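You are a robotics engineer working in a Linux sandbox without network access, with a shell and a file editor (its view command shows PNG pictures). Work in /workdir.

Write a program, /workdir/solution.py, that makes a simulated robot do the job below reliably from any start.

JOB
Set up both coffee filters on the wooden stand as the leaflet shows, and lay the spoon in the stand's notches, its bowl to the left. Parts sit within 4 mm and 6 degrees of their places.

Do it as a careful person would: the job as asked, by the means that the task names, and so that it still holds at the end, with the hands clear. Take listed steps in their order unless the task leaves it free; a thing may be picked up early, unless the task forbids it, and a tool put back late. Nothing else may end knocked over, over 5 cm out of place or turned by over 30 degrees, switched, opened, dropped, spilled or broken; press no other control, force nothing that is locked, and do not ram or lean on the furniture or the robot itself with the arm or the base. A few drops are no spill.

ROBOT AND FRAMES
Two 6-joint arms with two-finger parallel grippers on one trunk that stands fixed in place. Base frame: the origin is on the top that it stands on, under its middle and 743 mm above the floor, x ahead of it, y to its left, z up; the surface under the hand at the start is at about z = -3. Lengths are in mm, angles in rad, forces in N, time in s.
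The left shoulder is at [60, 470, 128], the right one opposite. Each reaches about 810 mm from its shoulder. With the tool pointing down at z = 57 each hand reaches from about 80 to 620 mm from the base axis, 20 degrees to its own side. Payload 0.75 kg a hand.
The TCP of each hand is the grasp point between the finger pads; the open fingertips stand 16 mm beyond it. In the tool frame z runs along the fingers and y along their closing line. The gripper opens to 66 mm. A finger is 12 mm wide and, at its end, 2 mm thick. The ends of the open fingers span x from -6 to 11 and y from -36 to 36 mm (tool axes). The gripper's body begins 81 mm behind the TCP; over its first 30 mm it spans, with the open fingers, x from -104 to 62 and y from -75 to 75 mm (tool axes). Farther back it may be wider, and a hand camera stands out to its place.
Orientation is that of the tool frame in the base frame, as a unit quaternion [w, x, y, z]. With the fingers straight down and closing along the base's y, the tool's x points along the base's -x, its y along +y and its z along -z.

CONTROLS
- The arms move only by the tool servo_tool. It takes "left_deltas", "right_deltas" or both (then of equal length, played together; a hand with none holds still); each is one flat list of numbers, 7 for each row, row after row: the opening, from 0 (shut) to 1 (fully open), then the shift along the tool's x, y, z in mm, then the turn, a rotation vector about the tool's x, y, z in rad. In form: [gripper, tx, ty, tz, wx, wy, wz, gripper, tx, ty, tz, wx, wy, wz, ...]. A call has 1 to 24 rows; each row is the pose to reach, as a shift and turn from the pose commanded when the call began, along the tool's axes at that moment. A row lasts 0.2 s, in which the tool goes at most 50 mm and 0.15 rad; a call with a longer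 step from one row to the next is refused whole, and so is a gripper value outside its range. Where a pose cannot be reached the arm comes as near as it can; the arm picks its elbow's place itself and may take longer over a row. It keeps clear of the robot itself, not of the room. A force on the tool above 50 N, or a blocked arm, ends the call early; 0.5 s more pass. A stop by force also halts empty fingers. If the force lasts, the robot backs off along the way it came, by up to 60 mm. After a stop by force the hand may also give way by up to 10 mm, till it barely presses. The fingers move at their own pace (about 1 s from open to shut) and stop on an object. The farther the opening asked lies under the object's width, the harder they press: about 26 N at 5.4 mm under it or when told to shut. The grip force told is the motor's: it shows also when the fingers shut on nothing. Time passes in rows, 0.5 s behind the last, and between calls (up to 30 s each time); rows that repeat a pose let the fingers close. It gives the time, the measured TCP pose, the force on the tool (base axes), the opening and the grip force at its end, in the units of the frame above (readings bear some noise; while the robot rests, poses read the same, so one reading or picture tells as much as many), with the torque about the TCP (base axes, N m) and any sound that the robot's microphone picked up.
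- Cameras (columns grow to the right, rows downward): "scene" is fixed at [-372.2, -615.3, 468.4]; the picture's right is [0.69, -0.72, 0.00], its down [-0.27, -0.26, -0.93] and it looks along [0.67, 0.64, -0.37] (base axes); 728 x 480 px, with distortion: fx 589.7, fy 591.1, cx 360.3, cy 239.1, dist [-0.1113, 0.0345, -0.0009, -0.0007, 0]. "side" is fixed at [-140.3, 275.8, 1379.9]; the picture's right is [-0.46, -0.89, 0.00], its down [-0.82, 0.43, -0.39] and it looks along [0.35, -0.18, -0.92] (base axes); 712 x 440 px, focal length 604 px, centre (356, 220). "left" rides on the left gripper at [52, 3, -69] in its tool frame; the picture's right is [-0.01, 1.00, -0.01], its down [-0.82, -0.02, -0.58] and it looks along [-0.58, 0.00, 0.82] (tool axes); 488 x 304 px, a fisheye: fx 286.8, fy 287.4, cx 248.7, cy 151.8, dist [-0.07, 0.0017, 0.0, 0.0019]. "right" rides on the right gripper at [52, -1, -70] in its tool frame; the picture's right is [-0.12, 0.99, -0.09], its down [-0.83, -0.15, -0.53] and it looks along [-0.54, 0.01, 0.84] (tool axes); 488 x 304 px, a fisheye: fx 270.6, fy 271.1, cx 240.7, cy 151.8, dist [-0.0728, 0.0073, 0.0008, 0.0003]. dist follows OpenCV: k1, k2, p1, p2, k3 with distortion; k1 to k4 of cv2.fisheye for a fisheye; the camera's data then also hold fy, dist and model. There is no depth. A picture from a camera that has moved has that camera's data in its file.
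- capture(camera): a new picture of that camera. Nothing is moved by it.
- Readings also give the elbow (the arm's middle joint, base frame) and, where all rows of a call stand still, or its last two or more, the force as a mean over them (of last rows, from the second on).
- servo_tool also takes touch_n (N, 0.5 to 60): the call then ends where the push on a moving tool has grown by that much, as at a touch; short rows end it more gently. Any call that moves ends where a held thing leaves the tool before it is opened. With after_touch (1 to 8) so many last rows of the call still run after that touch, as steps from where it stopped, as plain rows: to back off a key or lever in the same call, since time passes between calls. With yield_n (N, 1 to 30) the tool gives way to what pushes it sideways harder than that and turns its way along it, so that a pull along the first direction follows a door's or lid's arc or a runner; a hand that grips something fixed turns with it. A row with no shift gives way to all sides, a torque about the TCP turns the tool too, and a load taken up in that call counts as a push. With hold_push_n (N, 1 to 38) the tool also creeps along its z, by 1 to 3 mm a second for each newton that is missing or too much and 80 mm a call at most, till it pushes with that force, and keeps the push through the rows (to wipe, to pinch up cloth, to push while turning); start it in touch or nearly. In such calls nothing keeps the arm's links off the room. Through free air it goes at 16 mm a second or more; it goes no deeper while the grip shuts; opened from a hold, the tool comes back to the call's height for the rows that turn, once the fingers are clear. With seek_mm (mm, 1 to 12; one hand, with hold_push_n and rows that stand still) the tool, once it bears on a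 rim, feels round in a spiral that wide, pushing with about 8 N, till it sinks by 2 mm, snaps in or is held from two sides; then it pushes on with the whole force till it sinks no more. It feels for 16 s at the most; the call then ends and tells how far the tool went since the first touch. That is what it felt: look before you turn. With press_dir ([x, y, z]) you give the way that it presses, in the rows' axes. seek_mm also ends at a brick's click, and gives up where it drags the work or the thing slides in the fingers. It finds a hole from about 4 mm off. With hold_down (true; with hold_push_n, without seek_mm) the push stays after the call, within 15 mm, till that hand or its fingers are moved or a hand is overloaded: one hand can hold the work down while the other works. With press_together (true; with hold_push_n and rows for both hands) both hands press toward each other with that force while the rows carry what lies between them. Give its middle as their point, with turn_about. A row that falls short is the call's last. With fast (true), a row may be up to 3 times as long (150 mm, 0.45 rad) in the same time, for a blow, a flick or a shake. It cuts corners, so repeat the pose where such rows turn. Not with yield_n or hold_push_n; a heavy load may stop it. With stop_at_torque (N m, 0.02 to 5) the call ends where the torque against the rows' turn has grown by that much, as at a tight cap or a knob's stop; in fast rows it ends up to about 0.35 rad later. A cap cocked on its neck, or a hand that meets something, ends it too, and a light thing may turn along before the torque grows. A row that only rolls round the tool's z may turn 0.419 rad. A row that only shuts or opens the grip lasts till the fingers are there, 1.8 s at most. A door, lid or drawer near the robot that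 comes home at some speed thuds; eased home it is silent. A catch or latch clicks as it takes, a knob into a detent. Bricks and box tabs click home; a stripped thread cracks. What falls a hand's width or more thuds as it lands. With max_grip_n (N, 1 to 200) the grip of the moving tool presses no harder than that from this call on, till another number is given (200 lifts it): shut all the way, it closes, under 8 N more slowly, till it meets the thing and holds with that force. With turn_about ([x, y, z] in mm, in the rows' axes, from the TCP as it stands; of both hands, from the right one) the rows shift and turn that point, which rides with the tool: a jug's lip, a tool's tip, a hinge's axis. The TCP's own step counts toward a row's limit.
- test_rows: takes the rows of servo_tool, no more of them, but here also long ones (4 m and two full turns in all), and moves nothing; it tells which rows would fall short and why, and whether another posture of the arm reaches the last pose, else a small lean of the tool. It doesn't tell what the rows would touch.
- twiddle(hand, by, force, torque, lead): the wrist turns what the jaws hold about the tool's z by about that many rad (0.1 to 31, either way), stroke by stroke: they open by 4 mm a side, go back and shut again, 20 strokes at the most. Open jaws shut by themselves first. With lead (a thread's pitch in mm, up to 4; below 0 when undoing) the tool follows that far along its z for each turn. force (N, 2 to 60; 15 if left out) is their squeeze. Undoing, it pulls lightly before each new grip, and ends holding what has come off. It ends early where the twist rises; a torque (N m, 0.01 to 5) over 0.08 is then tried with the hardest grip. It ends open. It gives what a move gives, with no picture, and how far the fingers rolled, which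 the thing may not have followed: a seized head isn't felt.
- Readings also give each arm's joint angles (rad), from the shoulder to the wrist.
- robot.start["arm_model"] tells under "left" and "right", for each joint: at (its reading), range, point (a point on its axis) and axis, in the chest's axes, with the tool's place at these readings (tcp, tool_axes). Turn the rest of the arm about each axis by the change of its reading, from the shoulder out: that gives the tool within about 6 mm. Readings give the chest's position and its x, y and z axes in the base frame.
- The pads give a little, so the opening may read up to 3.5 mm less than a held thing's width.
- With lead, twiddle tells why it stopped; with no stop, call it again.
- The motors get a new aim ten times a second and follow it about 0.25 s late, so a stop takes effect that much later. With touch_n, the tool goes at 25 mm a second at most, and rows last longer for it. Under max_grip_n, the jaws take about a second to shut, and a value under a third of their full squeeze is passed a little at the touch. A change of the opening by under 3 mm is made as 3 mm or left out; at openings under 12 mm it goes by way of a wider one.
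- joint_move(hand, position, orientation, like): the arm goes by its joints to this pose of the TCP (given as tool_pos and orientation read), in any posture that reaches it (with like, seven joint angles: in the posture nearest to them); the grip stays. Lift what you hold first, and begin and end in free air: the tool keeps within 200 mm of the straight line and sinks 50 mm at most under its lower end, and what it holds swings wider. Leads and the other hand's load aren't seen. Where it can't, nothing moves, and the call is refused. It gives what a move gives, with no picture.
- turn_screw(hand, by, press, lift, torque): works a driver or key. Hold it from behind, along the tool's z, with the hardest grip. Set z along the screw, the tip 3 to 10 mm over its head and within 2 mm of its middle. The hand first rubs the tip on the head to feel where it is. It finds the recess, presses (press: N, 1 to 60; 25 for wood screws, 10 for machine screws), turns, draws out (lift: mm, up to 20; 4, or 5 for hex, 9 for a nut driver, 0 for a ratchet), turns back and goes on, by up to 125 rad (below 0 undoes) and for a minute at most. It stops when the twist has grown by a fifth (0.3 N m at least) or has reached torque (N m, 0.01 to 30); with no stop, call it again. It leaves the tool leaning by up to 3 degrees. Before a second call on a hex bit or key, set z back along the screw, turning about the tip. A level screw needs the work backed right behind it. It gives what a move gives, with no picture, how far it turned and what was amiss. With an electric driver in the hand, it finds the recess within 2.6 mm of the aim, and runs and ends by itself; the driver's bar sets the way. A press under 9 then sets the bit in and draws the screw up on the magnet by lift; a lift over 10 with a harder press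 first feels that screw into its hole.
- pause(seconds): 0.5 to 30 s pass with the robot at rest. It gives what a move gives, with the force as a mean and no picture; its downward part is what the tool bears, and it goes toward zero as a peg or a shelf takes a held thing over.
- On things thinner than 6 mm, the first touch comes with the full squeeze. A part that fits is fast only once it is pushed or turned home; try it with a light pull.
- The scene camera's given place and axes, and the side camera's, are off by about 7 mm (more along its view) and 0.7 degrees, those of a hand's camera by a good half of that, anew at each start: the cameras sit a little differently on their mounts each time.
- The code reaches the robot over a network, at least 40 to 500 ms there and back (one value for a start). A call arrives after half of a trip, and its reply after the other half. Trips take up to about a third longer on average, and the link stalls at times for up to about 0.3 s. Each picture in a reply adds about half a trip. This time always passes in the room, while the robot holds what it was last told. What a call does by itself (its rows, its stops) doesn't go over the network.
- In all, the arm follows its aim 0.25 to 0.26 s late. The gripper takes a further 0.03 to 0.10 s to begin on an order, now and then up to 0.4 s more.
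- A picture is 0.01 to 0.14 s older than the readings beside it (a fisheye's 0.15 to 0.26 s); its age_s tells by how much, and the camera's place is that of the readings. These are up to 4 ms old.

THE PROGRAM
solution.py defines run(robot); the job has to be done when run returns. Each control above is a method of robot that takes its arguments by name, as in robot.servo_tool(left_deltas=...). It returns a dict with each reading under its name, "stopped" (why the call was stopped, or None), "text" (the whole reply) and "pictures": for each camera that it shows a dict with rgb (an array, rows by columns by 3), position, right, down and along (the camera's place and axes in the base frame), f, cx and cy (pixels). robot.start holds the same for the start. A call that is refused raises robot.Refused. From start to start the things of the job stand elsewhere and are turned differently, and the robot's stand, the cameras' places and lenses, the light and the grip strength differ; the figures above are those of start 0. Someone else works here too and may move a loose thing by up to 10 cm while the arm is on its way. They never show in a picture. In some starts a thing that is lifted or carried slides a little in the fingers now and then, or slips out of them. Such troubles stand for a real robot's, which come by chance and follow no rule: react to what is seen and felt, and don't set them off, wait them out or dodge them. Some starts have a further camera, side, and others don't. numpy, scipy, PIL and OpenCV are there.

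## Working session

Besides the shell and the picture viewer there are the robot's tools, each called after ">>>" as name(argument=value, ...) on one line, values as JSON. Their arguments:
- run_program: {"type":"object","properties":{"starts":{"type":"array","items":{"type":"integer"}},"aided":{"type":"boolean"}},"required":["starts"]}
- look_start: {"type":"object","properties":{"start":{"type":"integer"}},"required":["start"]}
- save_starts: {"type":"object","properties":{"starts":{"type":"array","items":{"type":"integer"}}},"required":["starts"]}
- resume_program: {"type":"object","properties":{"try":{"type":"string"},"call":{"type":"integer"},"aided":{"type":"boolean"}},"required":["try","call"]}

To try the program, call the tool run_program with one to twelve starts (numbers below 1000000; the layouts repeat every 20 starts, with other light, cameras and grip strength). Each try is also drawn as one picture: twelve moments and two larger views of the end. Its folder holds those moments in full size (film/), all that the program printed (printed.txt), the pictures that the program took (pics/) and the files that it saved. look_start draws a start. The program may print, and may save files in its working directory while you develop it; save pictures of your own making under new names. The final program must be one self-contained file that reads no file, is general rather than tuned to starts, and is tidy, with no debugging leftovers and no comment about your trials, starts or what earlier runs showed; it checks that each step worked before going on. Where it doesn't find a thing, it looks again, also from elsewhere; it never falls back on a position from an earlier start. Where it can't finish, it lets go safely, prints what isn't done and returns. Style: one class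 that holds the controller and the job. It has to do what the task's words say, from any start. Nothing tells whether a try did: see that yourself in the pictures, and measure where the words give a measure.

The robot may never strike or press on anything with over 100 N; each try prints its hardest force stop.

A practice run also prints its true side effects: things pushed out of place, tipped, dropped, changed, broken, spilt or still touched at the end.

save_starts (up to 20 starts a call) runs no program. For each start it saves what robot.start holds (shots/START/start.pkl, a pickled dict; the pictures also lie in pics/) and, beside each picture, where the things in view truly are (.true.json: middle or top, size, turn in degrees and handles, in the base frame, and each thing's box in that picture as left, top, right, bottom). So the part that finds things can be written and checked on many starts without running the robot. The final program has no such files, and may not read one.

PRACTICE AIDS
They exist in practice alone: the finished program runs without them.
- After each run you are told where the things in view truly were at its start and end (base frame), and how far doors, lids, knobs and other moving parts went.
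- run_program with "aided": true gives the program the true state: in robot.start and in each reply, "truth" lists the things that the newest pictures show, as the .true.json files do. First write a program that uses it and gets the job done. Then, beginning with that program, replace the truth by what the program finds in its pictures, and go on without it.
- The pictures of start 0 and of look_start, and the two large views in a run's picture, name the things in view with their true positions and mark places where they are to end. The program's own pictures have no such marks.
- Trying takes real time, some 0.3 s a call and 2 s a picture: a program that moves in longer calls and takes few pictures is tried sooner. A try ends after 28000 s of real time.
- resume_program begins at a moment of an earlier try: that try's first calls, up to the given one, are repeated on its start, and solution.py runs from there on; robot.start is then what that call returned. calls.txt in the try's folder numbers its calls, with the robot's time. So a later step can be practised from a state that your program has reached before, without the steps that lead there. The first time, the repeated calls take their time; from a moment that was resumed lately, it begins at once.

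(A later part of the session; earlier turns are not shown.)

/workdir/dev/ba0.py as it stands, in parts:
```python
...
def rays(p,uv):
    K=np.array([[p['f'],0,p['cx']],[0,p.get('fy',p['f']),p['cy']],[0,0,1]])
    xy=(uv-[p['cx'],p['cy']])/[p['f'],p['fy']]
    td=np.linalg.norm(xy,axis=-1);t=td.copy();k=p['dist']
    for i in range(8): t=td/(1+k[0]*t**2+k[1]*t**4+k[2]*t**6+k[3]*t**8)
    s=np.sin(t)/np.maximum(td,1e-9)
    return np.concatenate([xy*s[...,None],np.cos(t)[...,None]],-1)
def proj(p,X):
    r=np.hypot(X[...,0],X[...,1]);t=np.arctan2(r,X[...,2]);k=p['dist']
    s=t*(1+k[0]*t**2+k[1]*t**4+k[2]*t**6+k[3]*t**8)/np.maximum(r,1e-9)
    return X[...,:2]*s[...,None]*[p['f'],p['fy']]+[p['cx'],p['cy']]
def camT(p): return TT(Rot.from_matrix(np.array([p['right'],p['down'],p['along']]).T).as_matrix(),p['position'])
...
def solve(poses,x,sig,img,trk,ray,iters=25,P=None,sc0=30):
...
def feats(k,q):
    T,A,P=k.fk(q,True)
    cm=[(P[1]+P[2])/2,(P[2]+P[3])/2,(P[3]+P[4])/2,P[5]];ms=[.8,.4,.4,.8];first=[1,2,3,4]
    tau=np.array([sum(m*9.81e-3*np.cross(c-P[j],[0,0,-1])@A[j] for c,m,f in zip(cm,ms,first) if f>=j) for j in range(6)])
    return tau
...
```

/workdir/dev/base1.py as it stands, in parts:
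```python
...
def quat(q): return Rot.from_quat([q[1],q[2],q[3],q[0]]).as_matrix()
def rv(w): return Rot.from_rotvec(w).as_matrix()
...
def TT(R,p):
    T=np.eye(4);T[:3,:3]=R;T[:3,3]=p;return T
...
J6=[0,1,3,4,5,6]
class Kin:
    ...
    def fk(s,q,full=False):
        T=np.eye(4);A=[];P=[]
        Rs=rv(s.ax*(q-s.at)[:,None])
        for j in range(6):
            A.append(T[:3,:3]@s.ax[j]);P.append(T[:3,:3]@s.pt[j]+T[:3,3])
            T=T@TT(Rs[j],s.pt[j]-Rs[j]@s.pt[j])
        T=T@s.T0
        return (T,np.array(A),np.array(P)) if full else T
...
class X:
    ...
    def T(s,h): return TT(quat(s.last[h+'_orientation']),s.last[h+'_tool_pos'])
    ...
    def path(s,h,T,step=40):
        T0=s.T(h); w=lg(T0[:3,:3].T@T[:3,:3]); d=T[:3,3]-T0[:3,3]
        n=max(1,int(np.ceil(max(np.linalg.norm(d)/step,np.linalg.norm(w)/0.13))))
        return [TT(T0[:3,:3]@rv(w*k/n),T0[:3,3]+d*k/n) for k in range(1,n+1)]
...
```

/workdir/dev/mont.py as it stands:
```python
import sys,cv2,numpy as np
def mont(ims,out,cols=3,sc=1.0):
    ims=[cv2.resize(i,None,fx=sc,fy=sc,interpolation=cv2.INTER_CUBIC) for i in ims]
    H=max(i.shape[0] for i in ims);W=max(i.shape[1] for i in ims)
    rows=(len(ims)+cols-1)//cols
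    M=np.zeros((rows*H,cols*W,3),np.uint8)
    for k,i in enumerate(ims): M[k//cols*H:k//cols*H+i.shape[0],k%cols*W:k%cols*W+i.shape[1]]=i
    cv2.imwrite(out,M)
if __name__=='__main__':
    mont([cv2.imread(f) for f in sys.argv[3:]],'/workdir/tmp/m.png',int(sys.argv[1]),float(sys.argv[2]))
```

View /workdir/tmp/m.png

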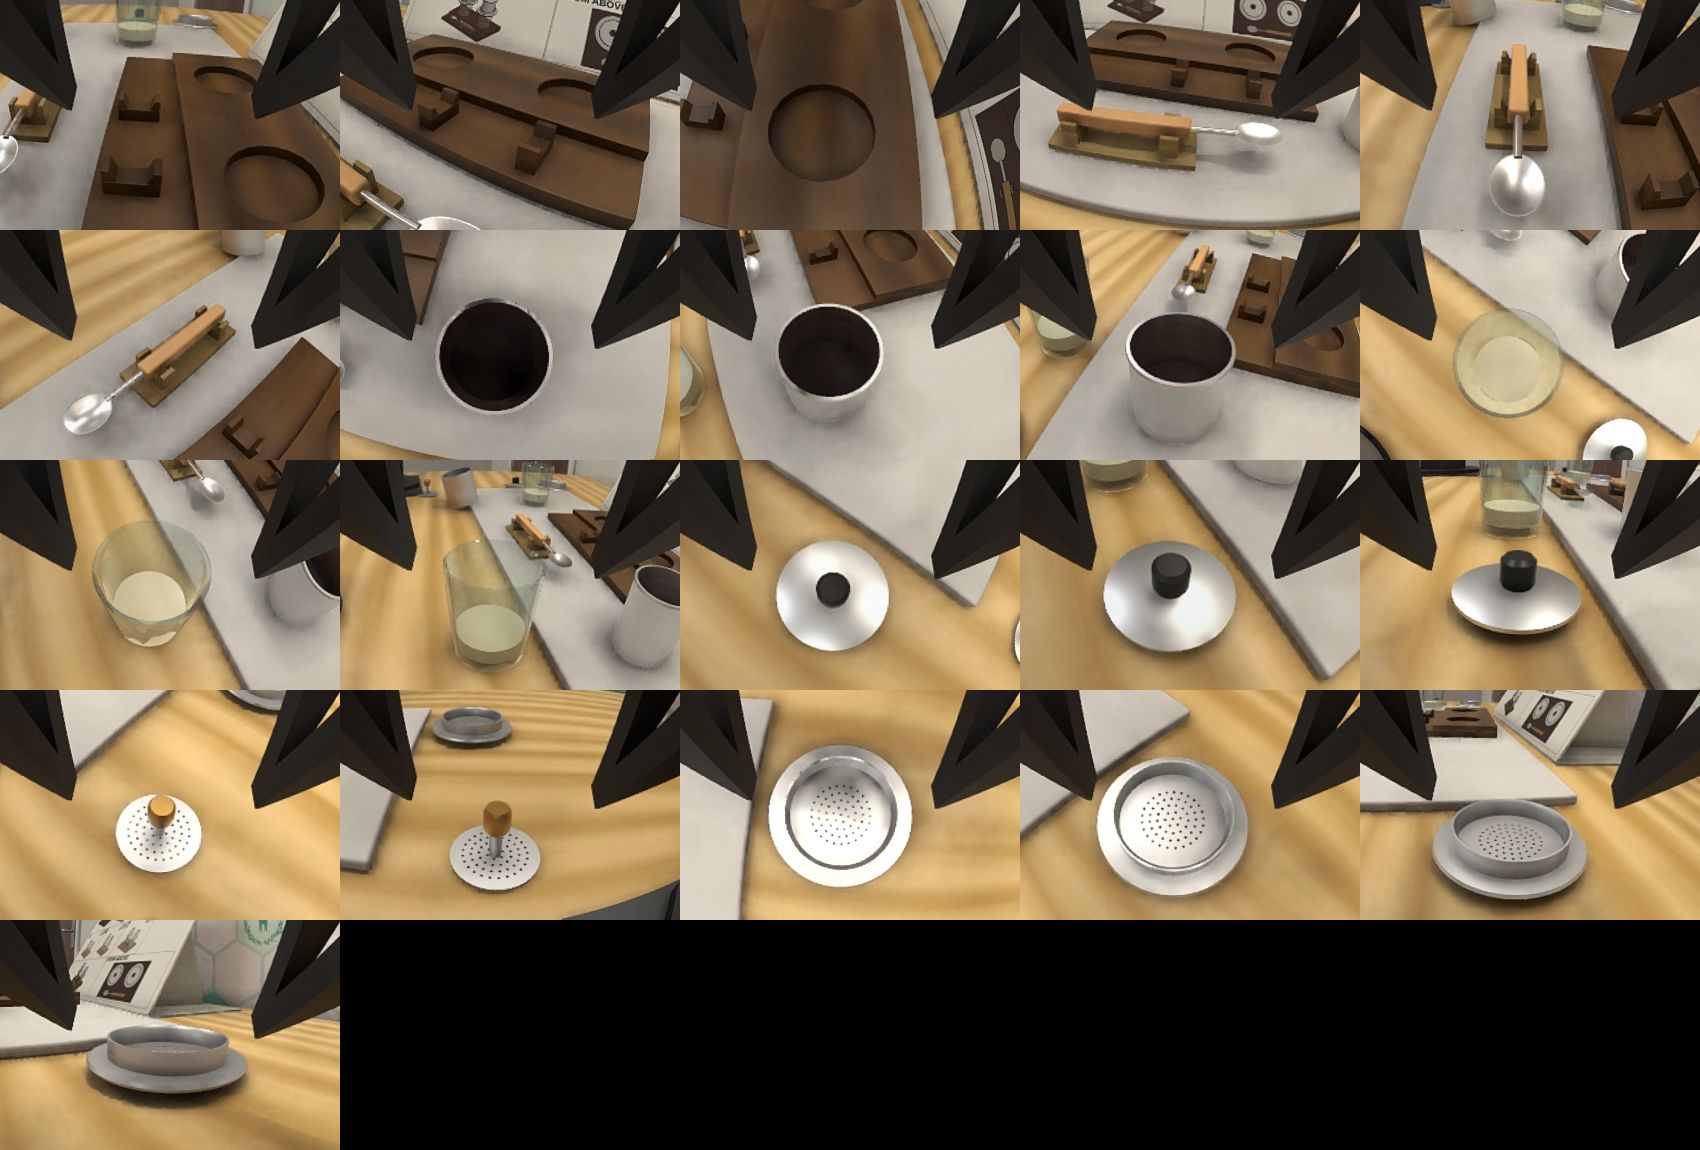

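```bash
cd /workdir; cat > dev/geo.py <<'E'
import sys; sys.path.insert(0,'dev')
from ba0 import *
from mont import mont
def load(run,cal):
    D=pickle.load(open(f'runs/{run}/log.pkl','rb'));x=pickle.load(open(f'runs/{cal}/ba.pkl','rb'))['x']
    K={h:Kin(D['start'],h) for h in('left','right')}
    for l in D['log']:
        l['tool']={}
        for h in K:
            q=np.array(l['read'][h+'_joint angles'])[J6];a=x[18*(h=='right'):][:18]
            C=K[h].fk(q+a[:6]+a[6:12]*feats(K[h],q))@np.linalg.inv(K[h].fk(q))
            l['tool'][h]=C@TT(quat(l['read'][h+'_orientation']),l['read'][h+'_tool_pos'])
            if h==l['cam']: l['T']=C@camT(l['pic'])@TT(rv(a[12:15]),a[15:18])
    return D['log']
def px(l,P): return proj(l['pic'],(P-l['T'][:3,3])@l['T'][:3,:3])
def ortho(l,O,U,V,ur,vr,res=4,grid=10,gamma=1.):
    u=np.arange(ur[0],ur[1],1/res);v=np.arange(vr[0],vr[1],1/res)
    P=O+u[None,:,None]*U+v[:,None,None]*V;m=px(l,P).astype(np.float32)
    im=cv2.remap(l['pic']['rgb'][:,:,::-1].copy(),m[...,0],m[...,1],cv2.INTER_CUBIC);im=(255*(im/255.)**gamma).astype(np.uint8)
    if grid:
        for a in range(int(np.ceil(ur[0]/grid))*grid,int(ur[1]),grid):
            for b in range(int(np.ceil(vr[0]/grid))*grid,int(vr[1]),grid):
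                cv2.circle(im,(int((a-ur[0])*res),int((b-vr[0])*res)),2 if a%50==0 and b%50==0 else 1,(0,0,255) if a==0 or b==0 else (0,255,0),-1)
    return im
E
cat > dev/v2.py <<'E'
from geo import *
L=load('006_start2','005_start2');ims=[]
for i in (22,24,29,31,32,34):
    l=L[i];T=l['tool']['left'];d=T[:3,:3].T@(l['T'][:3,3]-T[:3,3]);print(i,d)
    U=T[:3,0] if abs(d[1])>abs(d[0]) else T[:3,1]
    ims.append(ortho(l,T[:3,3],U,T[:3,2],(-120,120),(-170,30),2.4,gamma=.6) if i<31 else ortho(l,T[:3,3],U,T[:3,2],(-72,72),(-95,25),4,gamma=.6))
mont(ims,'tmp/m.png',3)
E
python3 dev/v2.py
```

```text
22 [-300.22  -12.41 -172.44]
24 [  16.14 -302.8  -178.36]
29 [ 225.69 -205.12 -167.04]
31 [160.18   8.21 -72.42]
32 [   8.97 -159.38  -74.03]
34 [ -69.3  -153.02  -80.05]
```

View /workdir/tmp/m.png

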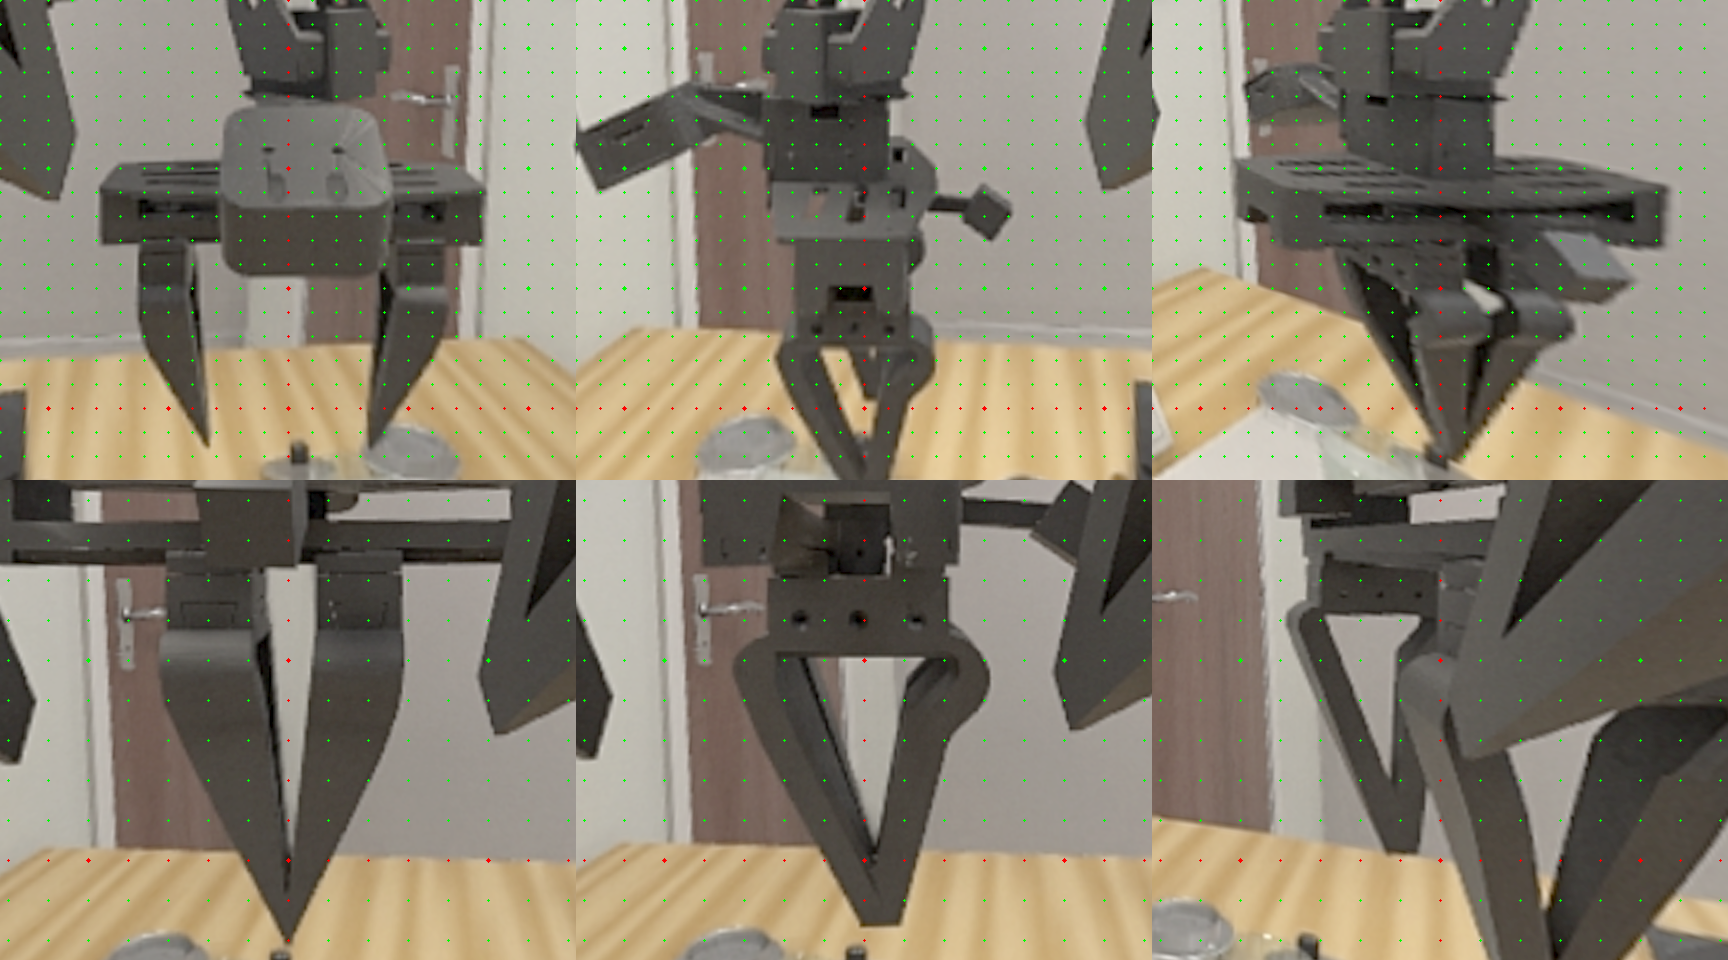

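```bash
cd /workdir
cat > dev/v3.py <<'E'
from geo import *
L=load('006_start2','005_start2');ims=[];s=1.073
R=rv([0,0,np.radians(-99)])*s;O=np.array([404,35,6.3])
ims.append(ortho(L[2],O+R[:,2]*18,R[:,0],-R[:,1],(-40,120),(-75,75),4,gamma=.5))
ims.append(ortho(L[0],O+R[:,2]*24,R[:,0],-R[:,1],(-40,120),(-75,75),4,gamma=.5))
ims.append(ortho(L[1],O+R[:,2]*10,R[:,0],-R[:,1],(-40,120),(-75,75),4,gamma=.5))
a=ortho(L[0],O+R[:,0]*47,R[:,1],-R[:,2],(-75,5),(-45,5),8,grid=5,gamma=.5)
b=ortho(L[1],O-R[:,1]*55,R[:,0],-R[:,2],(-25,55),(-45,5),8,grid=5,gamma=.5)
R=rv([0,0,np.radians(86)])*s;O=np.array([280,54,25])
c=ortho(L[4],O,R[:,0],-R[:,1],(-80,80),(-25,25),4,gamma=1);d=ortho(L[3],O,R[:,0],-R[:,2],(-80,80),(-25,25),4,gamma=1)
cv2.imwrite('tmp/m.png',np.vstack([np.hstack(ims),np.hstack([a,b,np.vstack([c,d])])]))
E
python3 dev/v3.py
```

```text
(no output)
```

View /workdir/tmp/m.png

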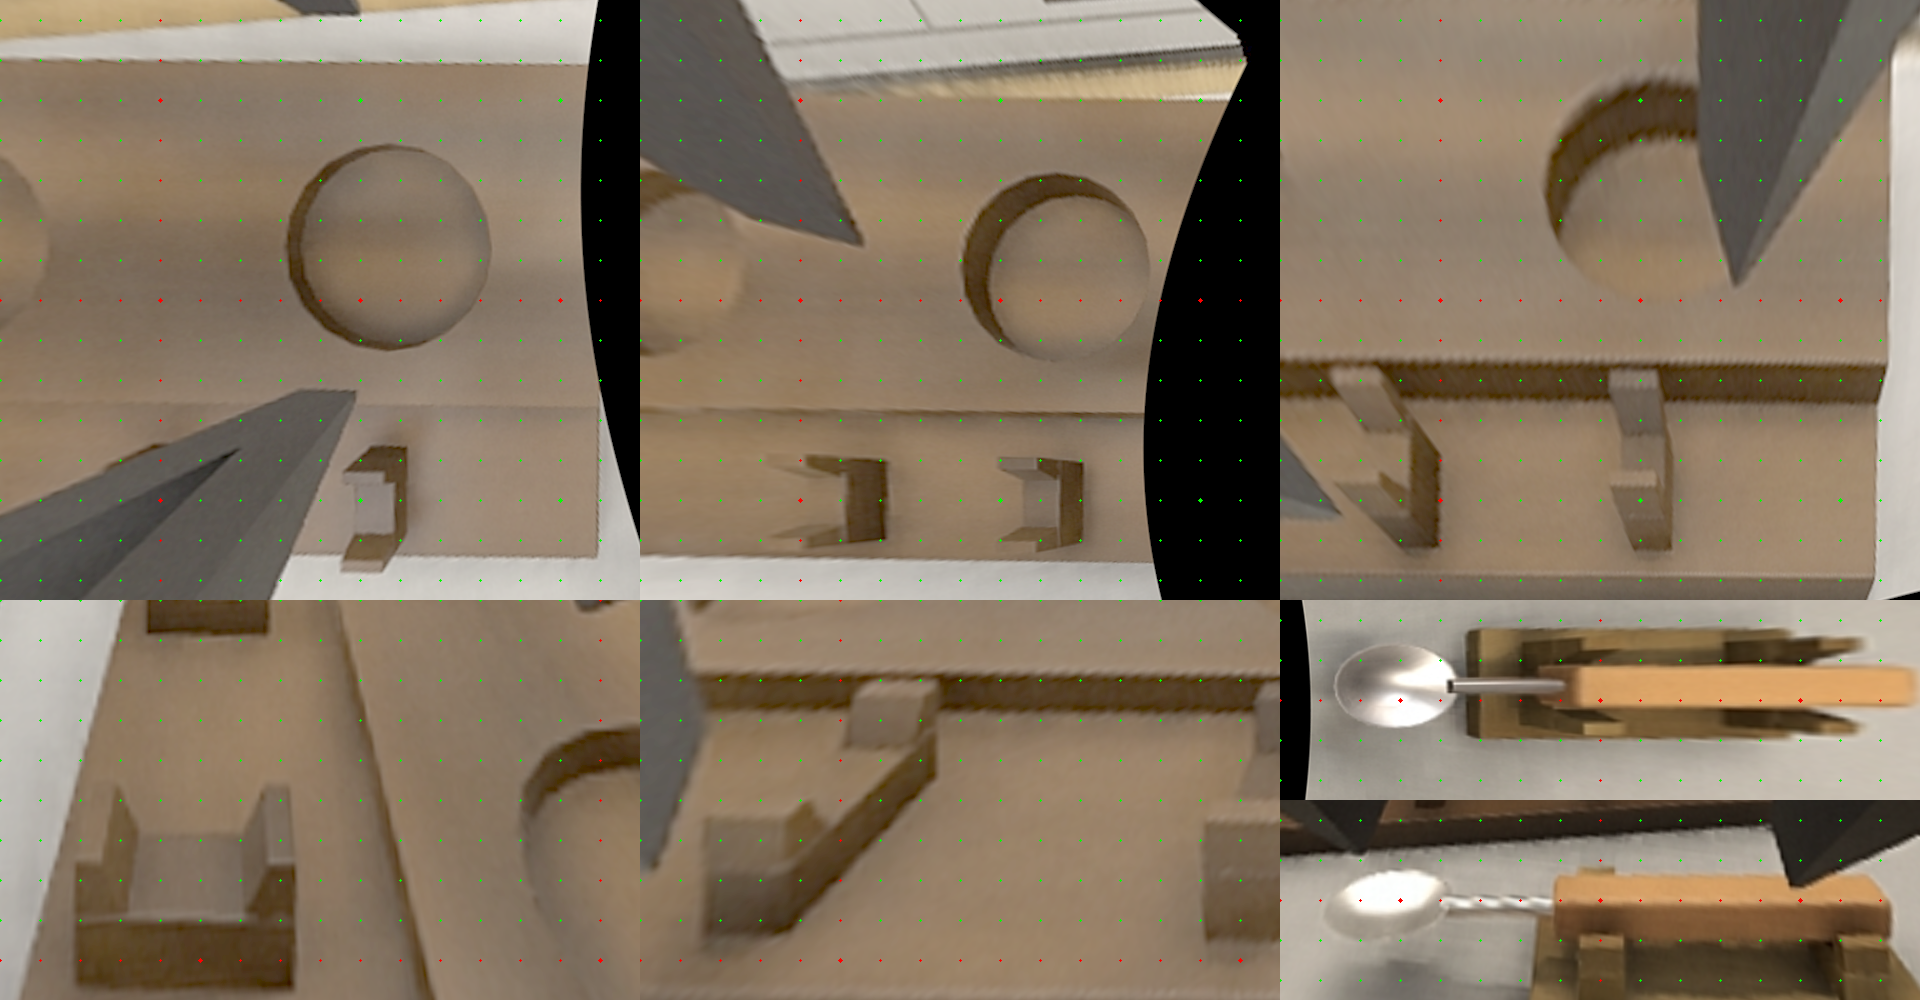

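```bash
cd /workdir; cat > dev/fitgeo.py <<'E'
from geo import *
from scipy.ndimage import map_coordinates
def prep(L):
    for l in L:
        h=l['cam'];same=[cv2.cvtColor(m['pic']['rgb'],cv2.COLOR_RGB2GRAY) for m in L if m['cam']==h and abs(m['read'][h+'_gripper_width']-l['read'][h+'_gripper_width'])<3]
        l['mask']=cv2.erode((np.percentile(same,80,axis=0)>80).astype(np.uint8),np.ones((7,7)),borderValue=0)
        l['f']=np.sqrt(l['pic']['rgb'].astype(np.float32)/255)
def line(a,b,n=None,trim=.08):
    a,b=np.array(a,float),np.array(b,float);t=np.linspace(trim,1-trim,n or 12)[:,None]
    return a+(b-a)*t,np.tile((b-a)/np.linalg.norm(b-a),(len(t),1))
def circ(c,r,n=40):
    a=np.arange(n)*2*np.pi/n;return np.array(c)+r*np.c_[np.cos(a),np.sin(a),0*a],np.c_[-np.sin(a),np.cos(a),0*a]
def hitbox(P,c,lo,hi):
    d=c-P;d=np.where(abs(d)<1e-9,1e-9,d);a=(np.array(lo)+.15-P)/d;b=(np.array(hi)-.15-P)/d
    t0=np.minimum(a,b).max(1);t1=np.maximum(a,b).min(1);return (t0<t1)&(t1>0)
def measure(l,uv,n,rad):
    s=np.arange(-rad-1,rad+1.01,.25);m=(uv[:,None]+n[:,None]*s[:,None]).astype(np.float32);t=n[:,None,::-1]*[1,-1]
    I=sum(cv2.remap(l['f'],(m+k*t).astype(np.float32),None,cv2.INTER_CUBIC) for k in(-1,0,1))/3
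    g=np.linalg.norm(I[:,6:]-I[:,:-6],axis=2);s=s[3:-3];k=g[:,1:-1].argmax(1)+1;i=np.arange(len(g))
    a,b,c=g[i,k-1],g[i,k],g[i,k+1];ok=(b>=a)&(b>=c)
    return s[k]+.125*(a-c)/np.minimum(a-2*b+c,-1e-9)*ok,b*ok
def fit(L,model,par,sig,rads=(6,4,3,2,1.5,1.5,1.2,1.2),sp_=(.003,1.),show=None,crop=None,zoom=3):
    names=[k for k in sig];x0=np.array([par[k] for k in names],float);n=len(names);x=np.r_[x0,np.zeros(6*len(L))]
    S=np.r_[[sig[k] for k in names],([sp_[0]]*3+[sp_[1]]*3)*len(L)];xp=x.copy()
    def pose(p): return rv([p.get('tx',0),p.get('ty',0),0])@rv([0,0,np.radians(p.get('yaw',0))])*p['s'],np.array([p['x'],p['y'],p['z']])
    def ev(l,xx,d,cl):
        p={**par,**dict(zip(names,xx))};R,O=pose(p);T=l['T']@TT(rv(d[:3]),d[3:]);P,t,vis=model(p,cl)
        f=lambda Q:proj(l['pic'],(Q@R.T+O-T[:3,3])@T[:3,:3]);return f(P),f(P+.1*t),vis
    for rad in rads:
        H=np.diag(1/S**2);g=(xp-x)/S**2;res=[]
        for i,l in enumerate(L):
            d=x[n+6*i:][:6];R,O=pose({**par,**dict(zip(names,x))});cl=np.linalg.solve(R,l['T'][:3,3]-O)
            uv,u2,vis=ev(l,x[:n],d,cl);t=u2-uv;t/=np.linalg.norm(t,axis=1)[:,None]+1e-12;nr=t[:,::-1]*[1,-1]
            vis=vis&(map_coordinates(l['mask'],uv.T[::-1],order=0)>0);l['uv']=uv[vis]
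            if vis.sum()<20: continue
            e,st=measure(l,uv[vis],nr[vis],rad);w=np.minimum(st/.06,1)**2/(1+(e/(rad/3))**2)**2/max(.5,rad/3)**2
            J=[]
            for k in range(n+6):
                dd=np.zeros(n+6);dd[k]=1e-4;J.append(((ev(l,x[:n]+dd[:n],d+dd[n:],cl)[0]-uv)*nr).sum(1)[vis]/1e-4)
            J=np.array(J).T;ix=np.r_[:n,n+6*i:n+6*i+6];H[np.ix_(ix,ix)]+=J.T@(J*w[:,None]);g[ix]+=J.T@(w*e);res+=list(e[st>.04])
        x+=np.linalg.solve(H,g)
    sd=np.sqrt(np.diag(np.linalg.inv(H)));print('med',np.median(np.abs(res)).round(2),len(res),' '.join(f'{k}={v:.2f}({s:.1f})' for k,v,s in zip(names,x,sd)))
    ims=[]
    for i in show or []:
        l=L[i];c=l['uv'].mean(0);W,Hh=crop;M=np.array([[-zoom,0,W/2+zoom*c[0]],[0,-zoom,Hh/2+zoom*c[1]]])
        im=cv2.warpAffine((255*l['f'][:,:,::-1]**1.4).astype(np.uint8),M,crop,flags=cv2.INTER_CUBIC)
        for u in l['uv']@M[:,:2].T+M[:,2]: cv2.circle(im,tuple(np.round(u).astype(int)),1,(0,0,255),-1)
        ims.append(im)
    return {**par,**dict(zip(names,x))},ims
def stand(p,c):
    a,b,h1,h2,v0=p['a'],p['b'],p['h1'],p['h2'],p['v0'];E=[]
    E+=[line([-a,v,z],[a,v,z],30,.02) for v,z in[(-b,0),(-b,h1),(v0,h1),(v0,h2),(b,h2),(b,0)]]
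    for u in(-a,a): E+=[line([u,-b,0],[u,b,0],20),line([u,-b,h1],[u,v0,h1],8),line([u,v0,h2],[u,b,h2],14)]
    boxes=[([-a,-b,0],[a,b,h1]),([-a,v0,0],[a,b,h2])]
    for u in(p['u1'],p['u2']):
        t,v,w,h3,h4=p['t'],p['vn'],p['w'],p['h3'],p['h4']
        boxes+=[([u-t,v-w,0],[u+t,v+w,h3]),([u-t,v-w,0],[u+t,v-p['w2'],h4]),([u-t,v+p['w2'],0],[u+t,v+w,h4])]
        for i in(-1,1):
            E+=[line([u+i*t,v-w,h1],[u+i*t,v+w,h1],8),line([u+i*t,v-p['w1'],h3],[u+i*t,v+p['w1'],h3],5)]
            E+=[line([u-t,v+i*ww,z],[u+t,v+i*ww,z],4,.2) for ww,z in[(w,h1),(w,h4),(p['w2'],h4),(p['w1'],h3)]]
            for j in(-1,1): E+=[line([u+i*t,v+j*w,h1],[u+i*t,v+j*w,h4],5,.2),line([u+i*t,v+j*p['w1'],h3],[u+i*t,v+j*p['w2'],h4],3,.25)]
    P=np.vstack([e[0] for e in E]);T=np.vstack([e[1] for e in E]);vis=~np.any([hitbox(P,c,*bx) for bx in boxes],0)
    for u in(p['ur1'],p['ur2']):
        Q,t=circ([u,p['vr'],h2],p['r']);Q2,_=circ([u,p['vr'],p['h0']],p['r0']);X_=Q2+(c-Q2)*((h2-p['h0'])/(c[2]-p['h0']))
        P=np.vstack([P,Q,Q2]);T=np.vstack([T,t,t]);vis=np.r_[vis,np.ones(40,bool),np.hypot(X_[:,0]-u,X_[:,1]-p['vr'])<p['r']-2.5]
    return P,T,vis
if __name__=='__main__':
    L=[l for l in load('006_start2','005_start2') if l['tag'] not in('hand',)];prep(L)
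    L2=[l for l in load('005_start2','005_start2') if 'T' in l];prep(L2)
    L2=sorted(L2,key=lambda l:np.linalg.norm(l['T'][:3,3]-[404,35,20]))[:20]
    par=dict(x=402,y=35,z=6.3,yaw=-99,s=1.073,a=110,b=65,h1=9,h2=15,v0=-25,u1=-6,u2=49,t=5,vn=-48,w=13,h3=17,h4=24,w1=7,w2=10,ur1=-55,ur2=55,vr=17,r=25.5,h0=9,r0=25.5)
    par,_=fit(L[:6]+L2,stand,par,dict(x=5,y=5,z=5,yaw=2),rads=(8,6,4,3))
    sig={k:3 for k in par};sig['s']=.01;del sig['a']
    par,ims=fit(L[:6]+L2,stand,par,sig,rads=(4,4,3,3,2,2,2,1.5,1.5,1.2,1.2),show=[0,1,2,6],crop=(800,560))
    mont(ims,'tmp/m.png',2)
E
time python3 dev/fitgeo.py
```

```text
med 0.86 7128 x=401.12(0.2) y=34.27(0.2) z=7.33(0.2) yaw=-98.97(0.0)
med 0.16 7668 x=400.18(0.3) y=35.17(0.2) z=7.16(0.3) yaw=-99.61(0.0) s=1.07(0.0) b=64.93(0.0) h1=9.51(0.1) h2=15.75(0.1) v0=-21.71(0.0) u1=-4.23(0.1) u2=53.97(0.0) t=4.94(0.0) vn=-46.92(0.0) w=11.86(0.0) h3=17.05(0.1) h4=23.19(0.1) w1=6.46(0.0) w2=8.99(0.0) ur1=-56.13(0.1) ur2=56.12(0.0) vr=18.00(0.0) r=25.85(0.0) h0=9.40(0.1) r0=26.26(0.1)
real	0m19.463s
user	0m19.371s
sys	0m0.340s
```

View /workdir/tmp/m.png

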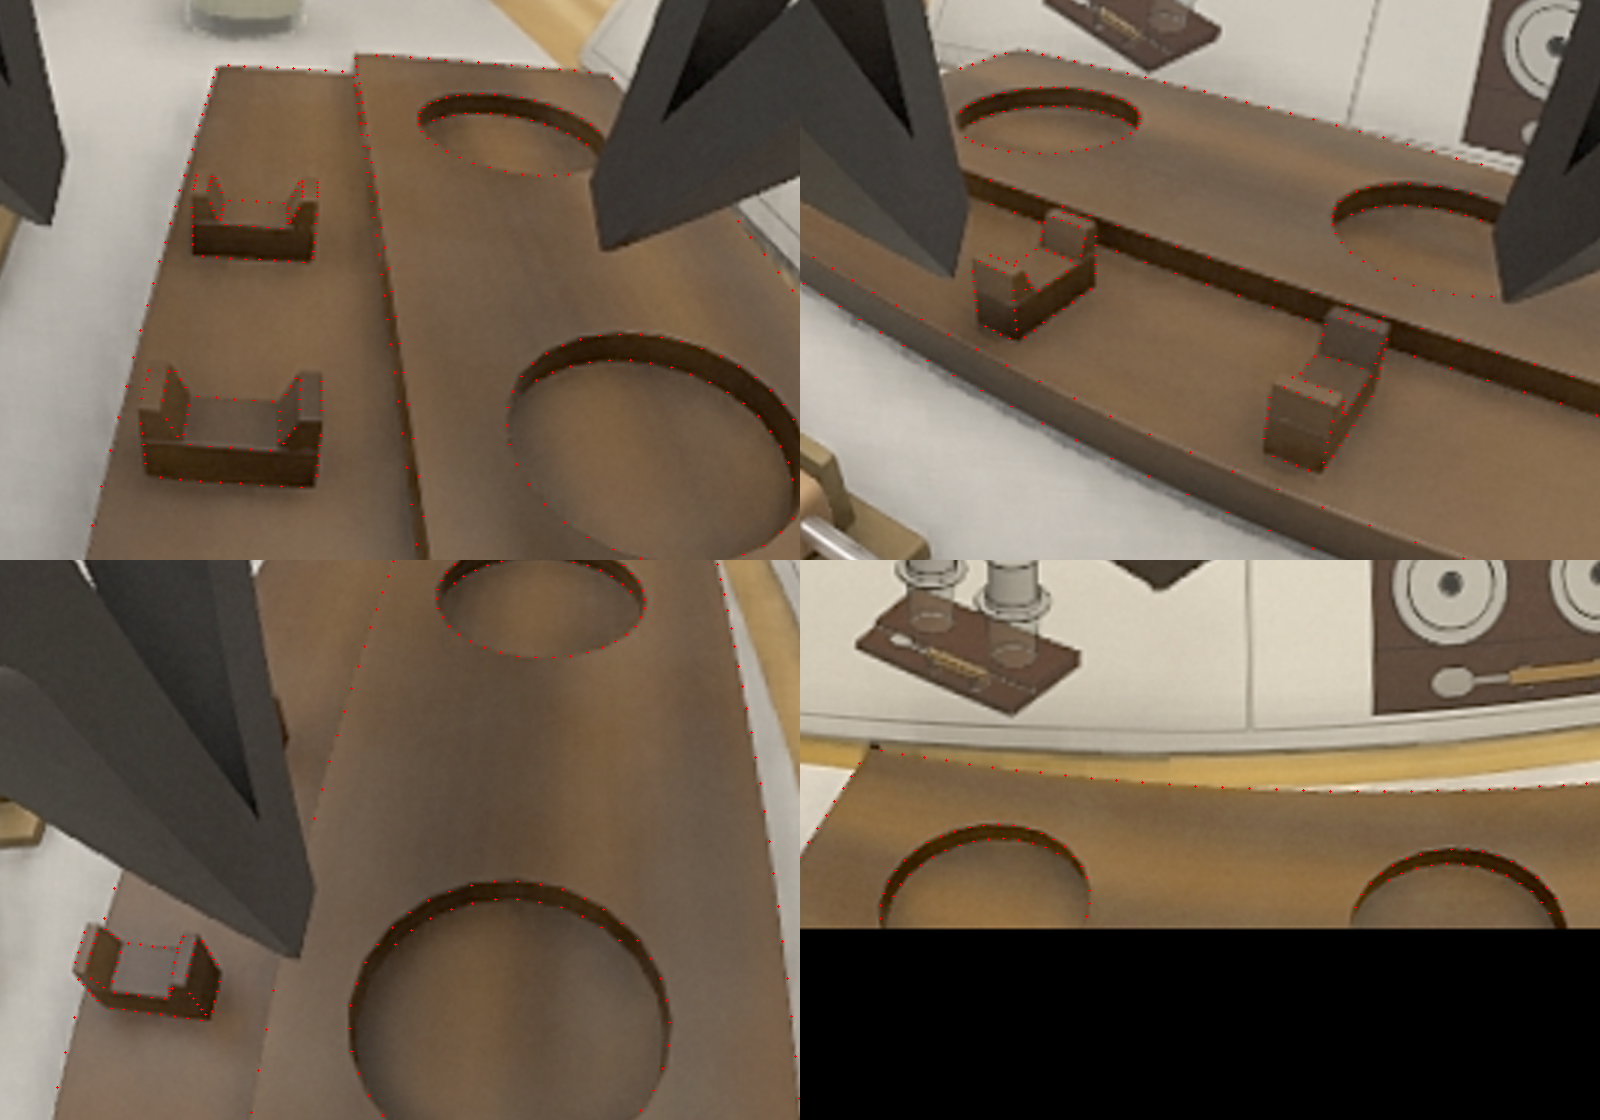

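```bash
cd /workdir
cat > dev/fg2.py <<'E'
from fitgeo import *
L=[l for l in load('006_start2','005_start2') if l['tag'] not in('hand',)];prep(L)
def sil(c,r0,z0,r1,z1,n=8):
    k=(r1-r0)/(z1-z0);rc=r0+k*(c[2]-z0);d=np.hypot(*c[:2]);a=np.arctan2(c[1],c[0]);b=np.arccos(np.clip(rc/d,-1,1))
    E=[line([r0*np.cos(t),r0*np.sin(t),z0],[r1*np.cos(t),r1*np.sin(t),z1],n,.15) for t in(a-b,a+b)]
    return np.vstack([e[0] for e in E]),np.vstack([e[1] for e in E]),np.full(2*n,rc<.8*d)
def ring(c,r,z,side=0,out=None,ins=None,n=48):
    P,T=circ([0,0,z],r,n);v=np.ones(n,bool)
    if side: d=c-P;v=side*(d[:,:2]*P[:,:2]).sum(1)/r/np.linalg.norm(d,axis=1)>.02
    for o,sg in((out,1),(ins,-1)):
        if o: X_=P+(c-P)*((o[1]-z)/(c[2]-z));v&=sg*(np.hypot(X_[:,0],X_[:,1])-o[0])>1
    return P,T,v
def cat(*E): return tuple(np.concatenate([e[i] for e in E]) for i in range(3))
M={
'cup':(lambda p,c:cat(ring(c,p['ri'],p['h']),ring(c,p['ro'],p['h2']),ring(c,p['rb'],0,1),sil(c,p['r0'],0,p['r1'],p['h']),ring(c,p['rc'],p['hc'],ins=(p['ri'],p['h']))),dict(x=292,y=-122,z=7,ri=24.5,h=56,ro=27,h2=55.5,rb=26,r0=26,r1=26.5,rc=24,hc=20),'h'),
'glass':(lambda p,c:cat(ring(c,p['ro'],p['h']),ring(c,p['ri'],p['h']),ring(c,p['rb'],0,1),sil(c,p['r0'],0,p['r1'],p['h']),ring(c,p['rm'],p['hm']),ring(c,p['rm0'],p['hm0'],1)),dict(x=177,y=-71,z=-3,ro=29,ri=26.5,h=72,rb=24,r0=24,r1=29,rm=22,hm=22,rm0=21,hm0=8),'h'),
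'lid':(lambda p,c:cat(ring(c,p['ro'],p['h']),ring(c,p['rk'],p['hk'],-1),ring(c,p['rk0'],p['hk0'],1),sil(c,p['r0'],14,p['r0'],22,4)),dict(x=163,y=-191,z=-3,ro=29.5,h=6,rk=7,hk=24.5,rk0=7.5,hk0=12,r0=7.5),'hk'),
'disc':(lambda p,c:cat(ring(c,p['ro'],p['h']),ring(c,p['rk'],p['hk'],-1),ring(c,p['rk0'],p['hk0'],1),sil(c,p['r0'],21,p['r0'],29,4)),dict(x=211,y=-340,z=-3,ro=22.5,h=2,rk=5.5,hk=31,rk0=5.5,hk0=19,r0=6),'h'),
'plate':(lambda p,c:cat(ring(c,p['ro'],p['h'],out=(30,19)),ring(c,p['rc'],p['hc']),ring(c,p['ri'],p['hc']),ring(c,p['rc0'],p['hc0'],1),ring(c,p['rf'],p['hf'],ins=(28,19)),sil(c,p['r0'],9,p['r0'],18,4)),dict(x=390,y=-342,z=-3,ro=41,h=7,rc=30.3,ri=28.5,hc=19,rc0=30,hc0=8,rf=28,hf=8,r0=30),'hc'),
}
ims=[]
for k,(m,par,fix) in M.items():
    LL=[l for l in L if l['tag']==k];par['s']=1.073
    par,_=fit(LL,m,par,dict(x=5,y=5,z=5),rads=(10,8,6,4,3))
    sig={k:2 for k in par};del sig['s'],sig[fix]
    print(k);par,im=fit(LL,m,par,sig,rads=(3,3,2,2,1.5,1.5,1.2,1.2,1,1),show=[len(LL)-2,len(LL)-1] if k!='plate' else [1,2],crop=(380,440),zoom=2.4 if k in('plate',) else 2.8)
    ims+=im
mont(ims[::2]+ims[1::2],'tmp/m.png',5)
# leaflet drawing
D=pickle.load(open('runs/004_start0/log.pkl','rb'));p=D[1][2]['pictures']['right']
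c=np.array([[961-586,131],[783-586,146],[788-586,256],[978-586,235]])/1.2
g=cv2.cvtColor(p['rgb'],cv2.COLOR_RGB2GRAY);c=cv2.cornerSubPix(g,c.astype(np.float32),(4,4),(-1,-1),(3,30,.01));r=rays(p,c)
H=cv2.getPerspectiveTransform(np.float32([[-110,-65],[110,-65],[110,65],[-110,65]]),np.float32(r[:,:2]/r[:,2:]))
u,v=np.meshgrid(np.arange(-118.75,118.75,.125),np.arange(-30,-70,-.125));m=proj(p,np.dstack([u,v,1+0*u])@H.T).astype(np.float32)
im=cv2.remap(p['rgb'][:,:,::-1].copy(),m,None,cv2.INTER_CUBIC)
for a in range(-110,111,5): cv2.line(im,(int((a+118.75)*8),200),(int((a+118.75)*8),215 if a%10 else 235),(0,0,255) if a%50==0 else (0,255,0))
cv2.imwrite('tmp/m.png',np.vstack([cv2.imread('tmp/m.png'),im]))
row=im[128:144].mean(0)[:,2];gr=np.gradient(cv2.GaussianBlur(row[None],(0,0),3)[0])
for a,b in((-116,-104),(-78,-62),(-20,-10),(58,72),(104,116)):
    k=(u[0]>a)&(u[0]<b);print(u[0][k][np.abs(gr[k]).argmax()])
E
time python3 dev/fg2.py
```

```text
med 0.55 359 x=291.09(0.6) y=-120.96(0.6) z=7.66(0.6)
cup
med 0.13 360 x=291.13(0.6) y=-120.67(0.7) z=6.70(1.0) ri=24.92(0.2) ro=26.96(0.2) h2=56.00(0.1) rb=26.11(0.4) r0=26.53(0.3) r1=26.54(0.3) rc=24.57(0.2) hc=18.88(0.4)
med 1.21 473 x=175.87(0.6) y=-69.58(0.6) z=-1.34(0.6)
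glass
med 0.14 403 x=176.11(0.6) y=-68.56(0.7) z=-3.20(0.8) ro=29.03(0.2) ri=26.77(0.1) rb=24.24(0.2) r0=24.14(0.3) r1=29.50(0.3) rm=23.33(0.1) hm=22.75(0.3) rm0=22.13(0.3) hm0=9.13(0.6)
med 0.5 292 x=161.33(0.6) y=-188.99(0.6) z=-1.20(0.6)
lid
med 0.11 282 x=161.45(0.6) y=-188.74(0.8) z=-3.43(1.0) ro=29.62(0.3) h=9.24(0.2) rk=7.83(0.1) rk0=7.63(0.1) hk0=13.38(0.2) r0=7.81(0.1)
med 0.22 201 x=209.47(0.8) y=-337.50(0.8) z=-1.29(0.8)
disc
med 0.15 195 x=209.65(1.0) y=-337.39(0.7) z=-1.38(1.5) ro=22.63(0.3) rk=5.71(0.1) hk=30.45(0.4) rk0=5.57(0.1) hk0=19.08(0.3) r0=6.01(0.1)
med 0.78 694 x=389.48(0.5) y=-341.14(0.5) z=-3.55(0.5)
plate
med 0.25 641 x=389.08(0.6) y=-341.41(0.6) z=-4.12(0.8) ro=40.84(0.3) h=7.73(0.1) rc=29.50(0.2) ri=29.39(0.2) rc0=30.13(0.2) hc0=9.25(0.1) rf=28.10(0.2) hf=8.90(0.1) r0=29.86(0.2)
-110.375
-69.875
-12.75
64.375
110.25
real	0m2.821s
user	0m2.809s
sys	0m0.203s
```

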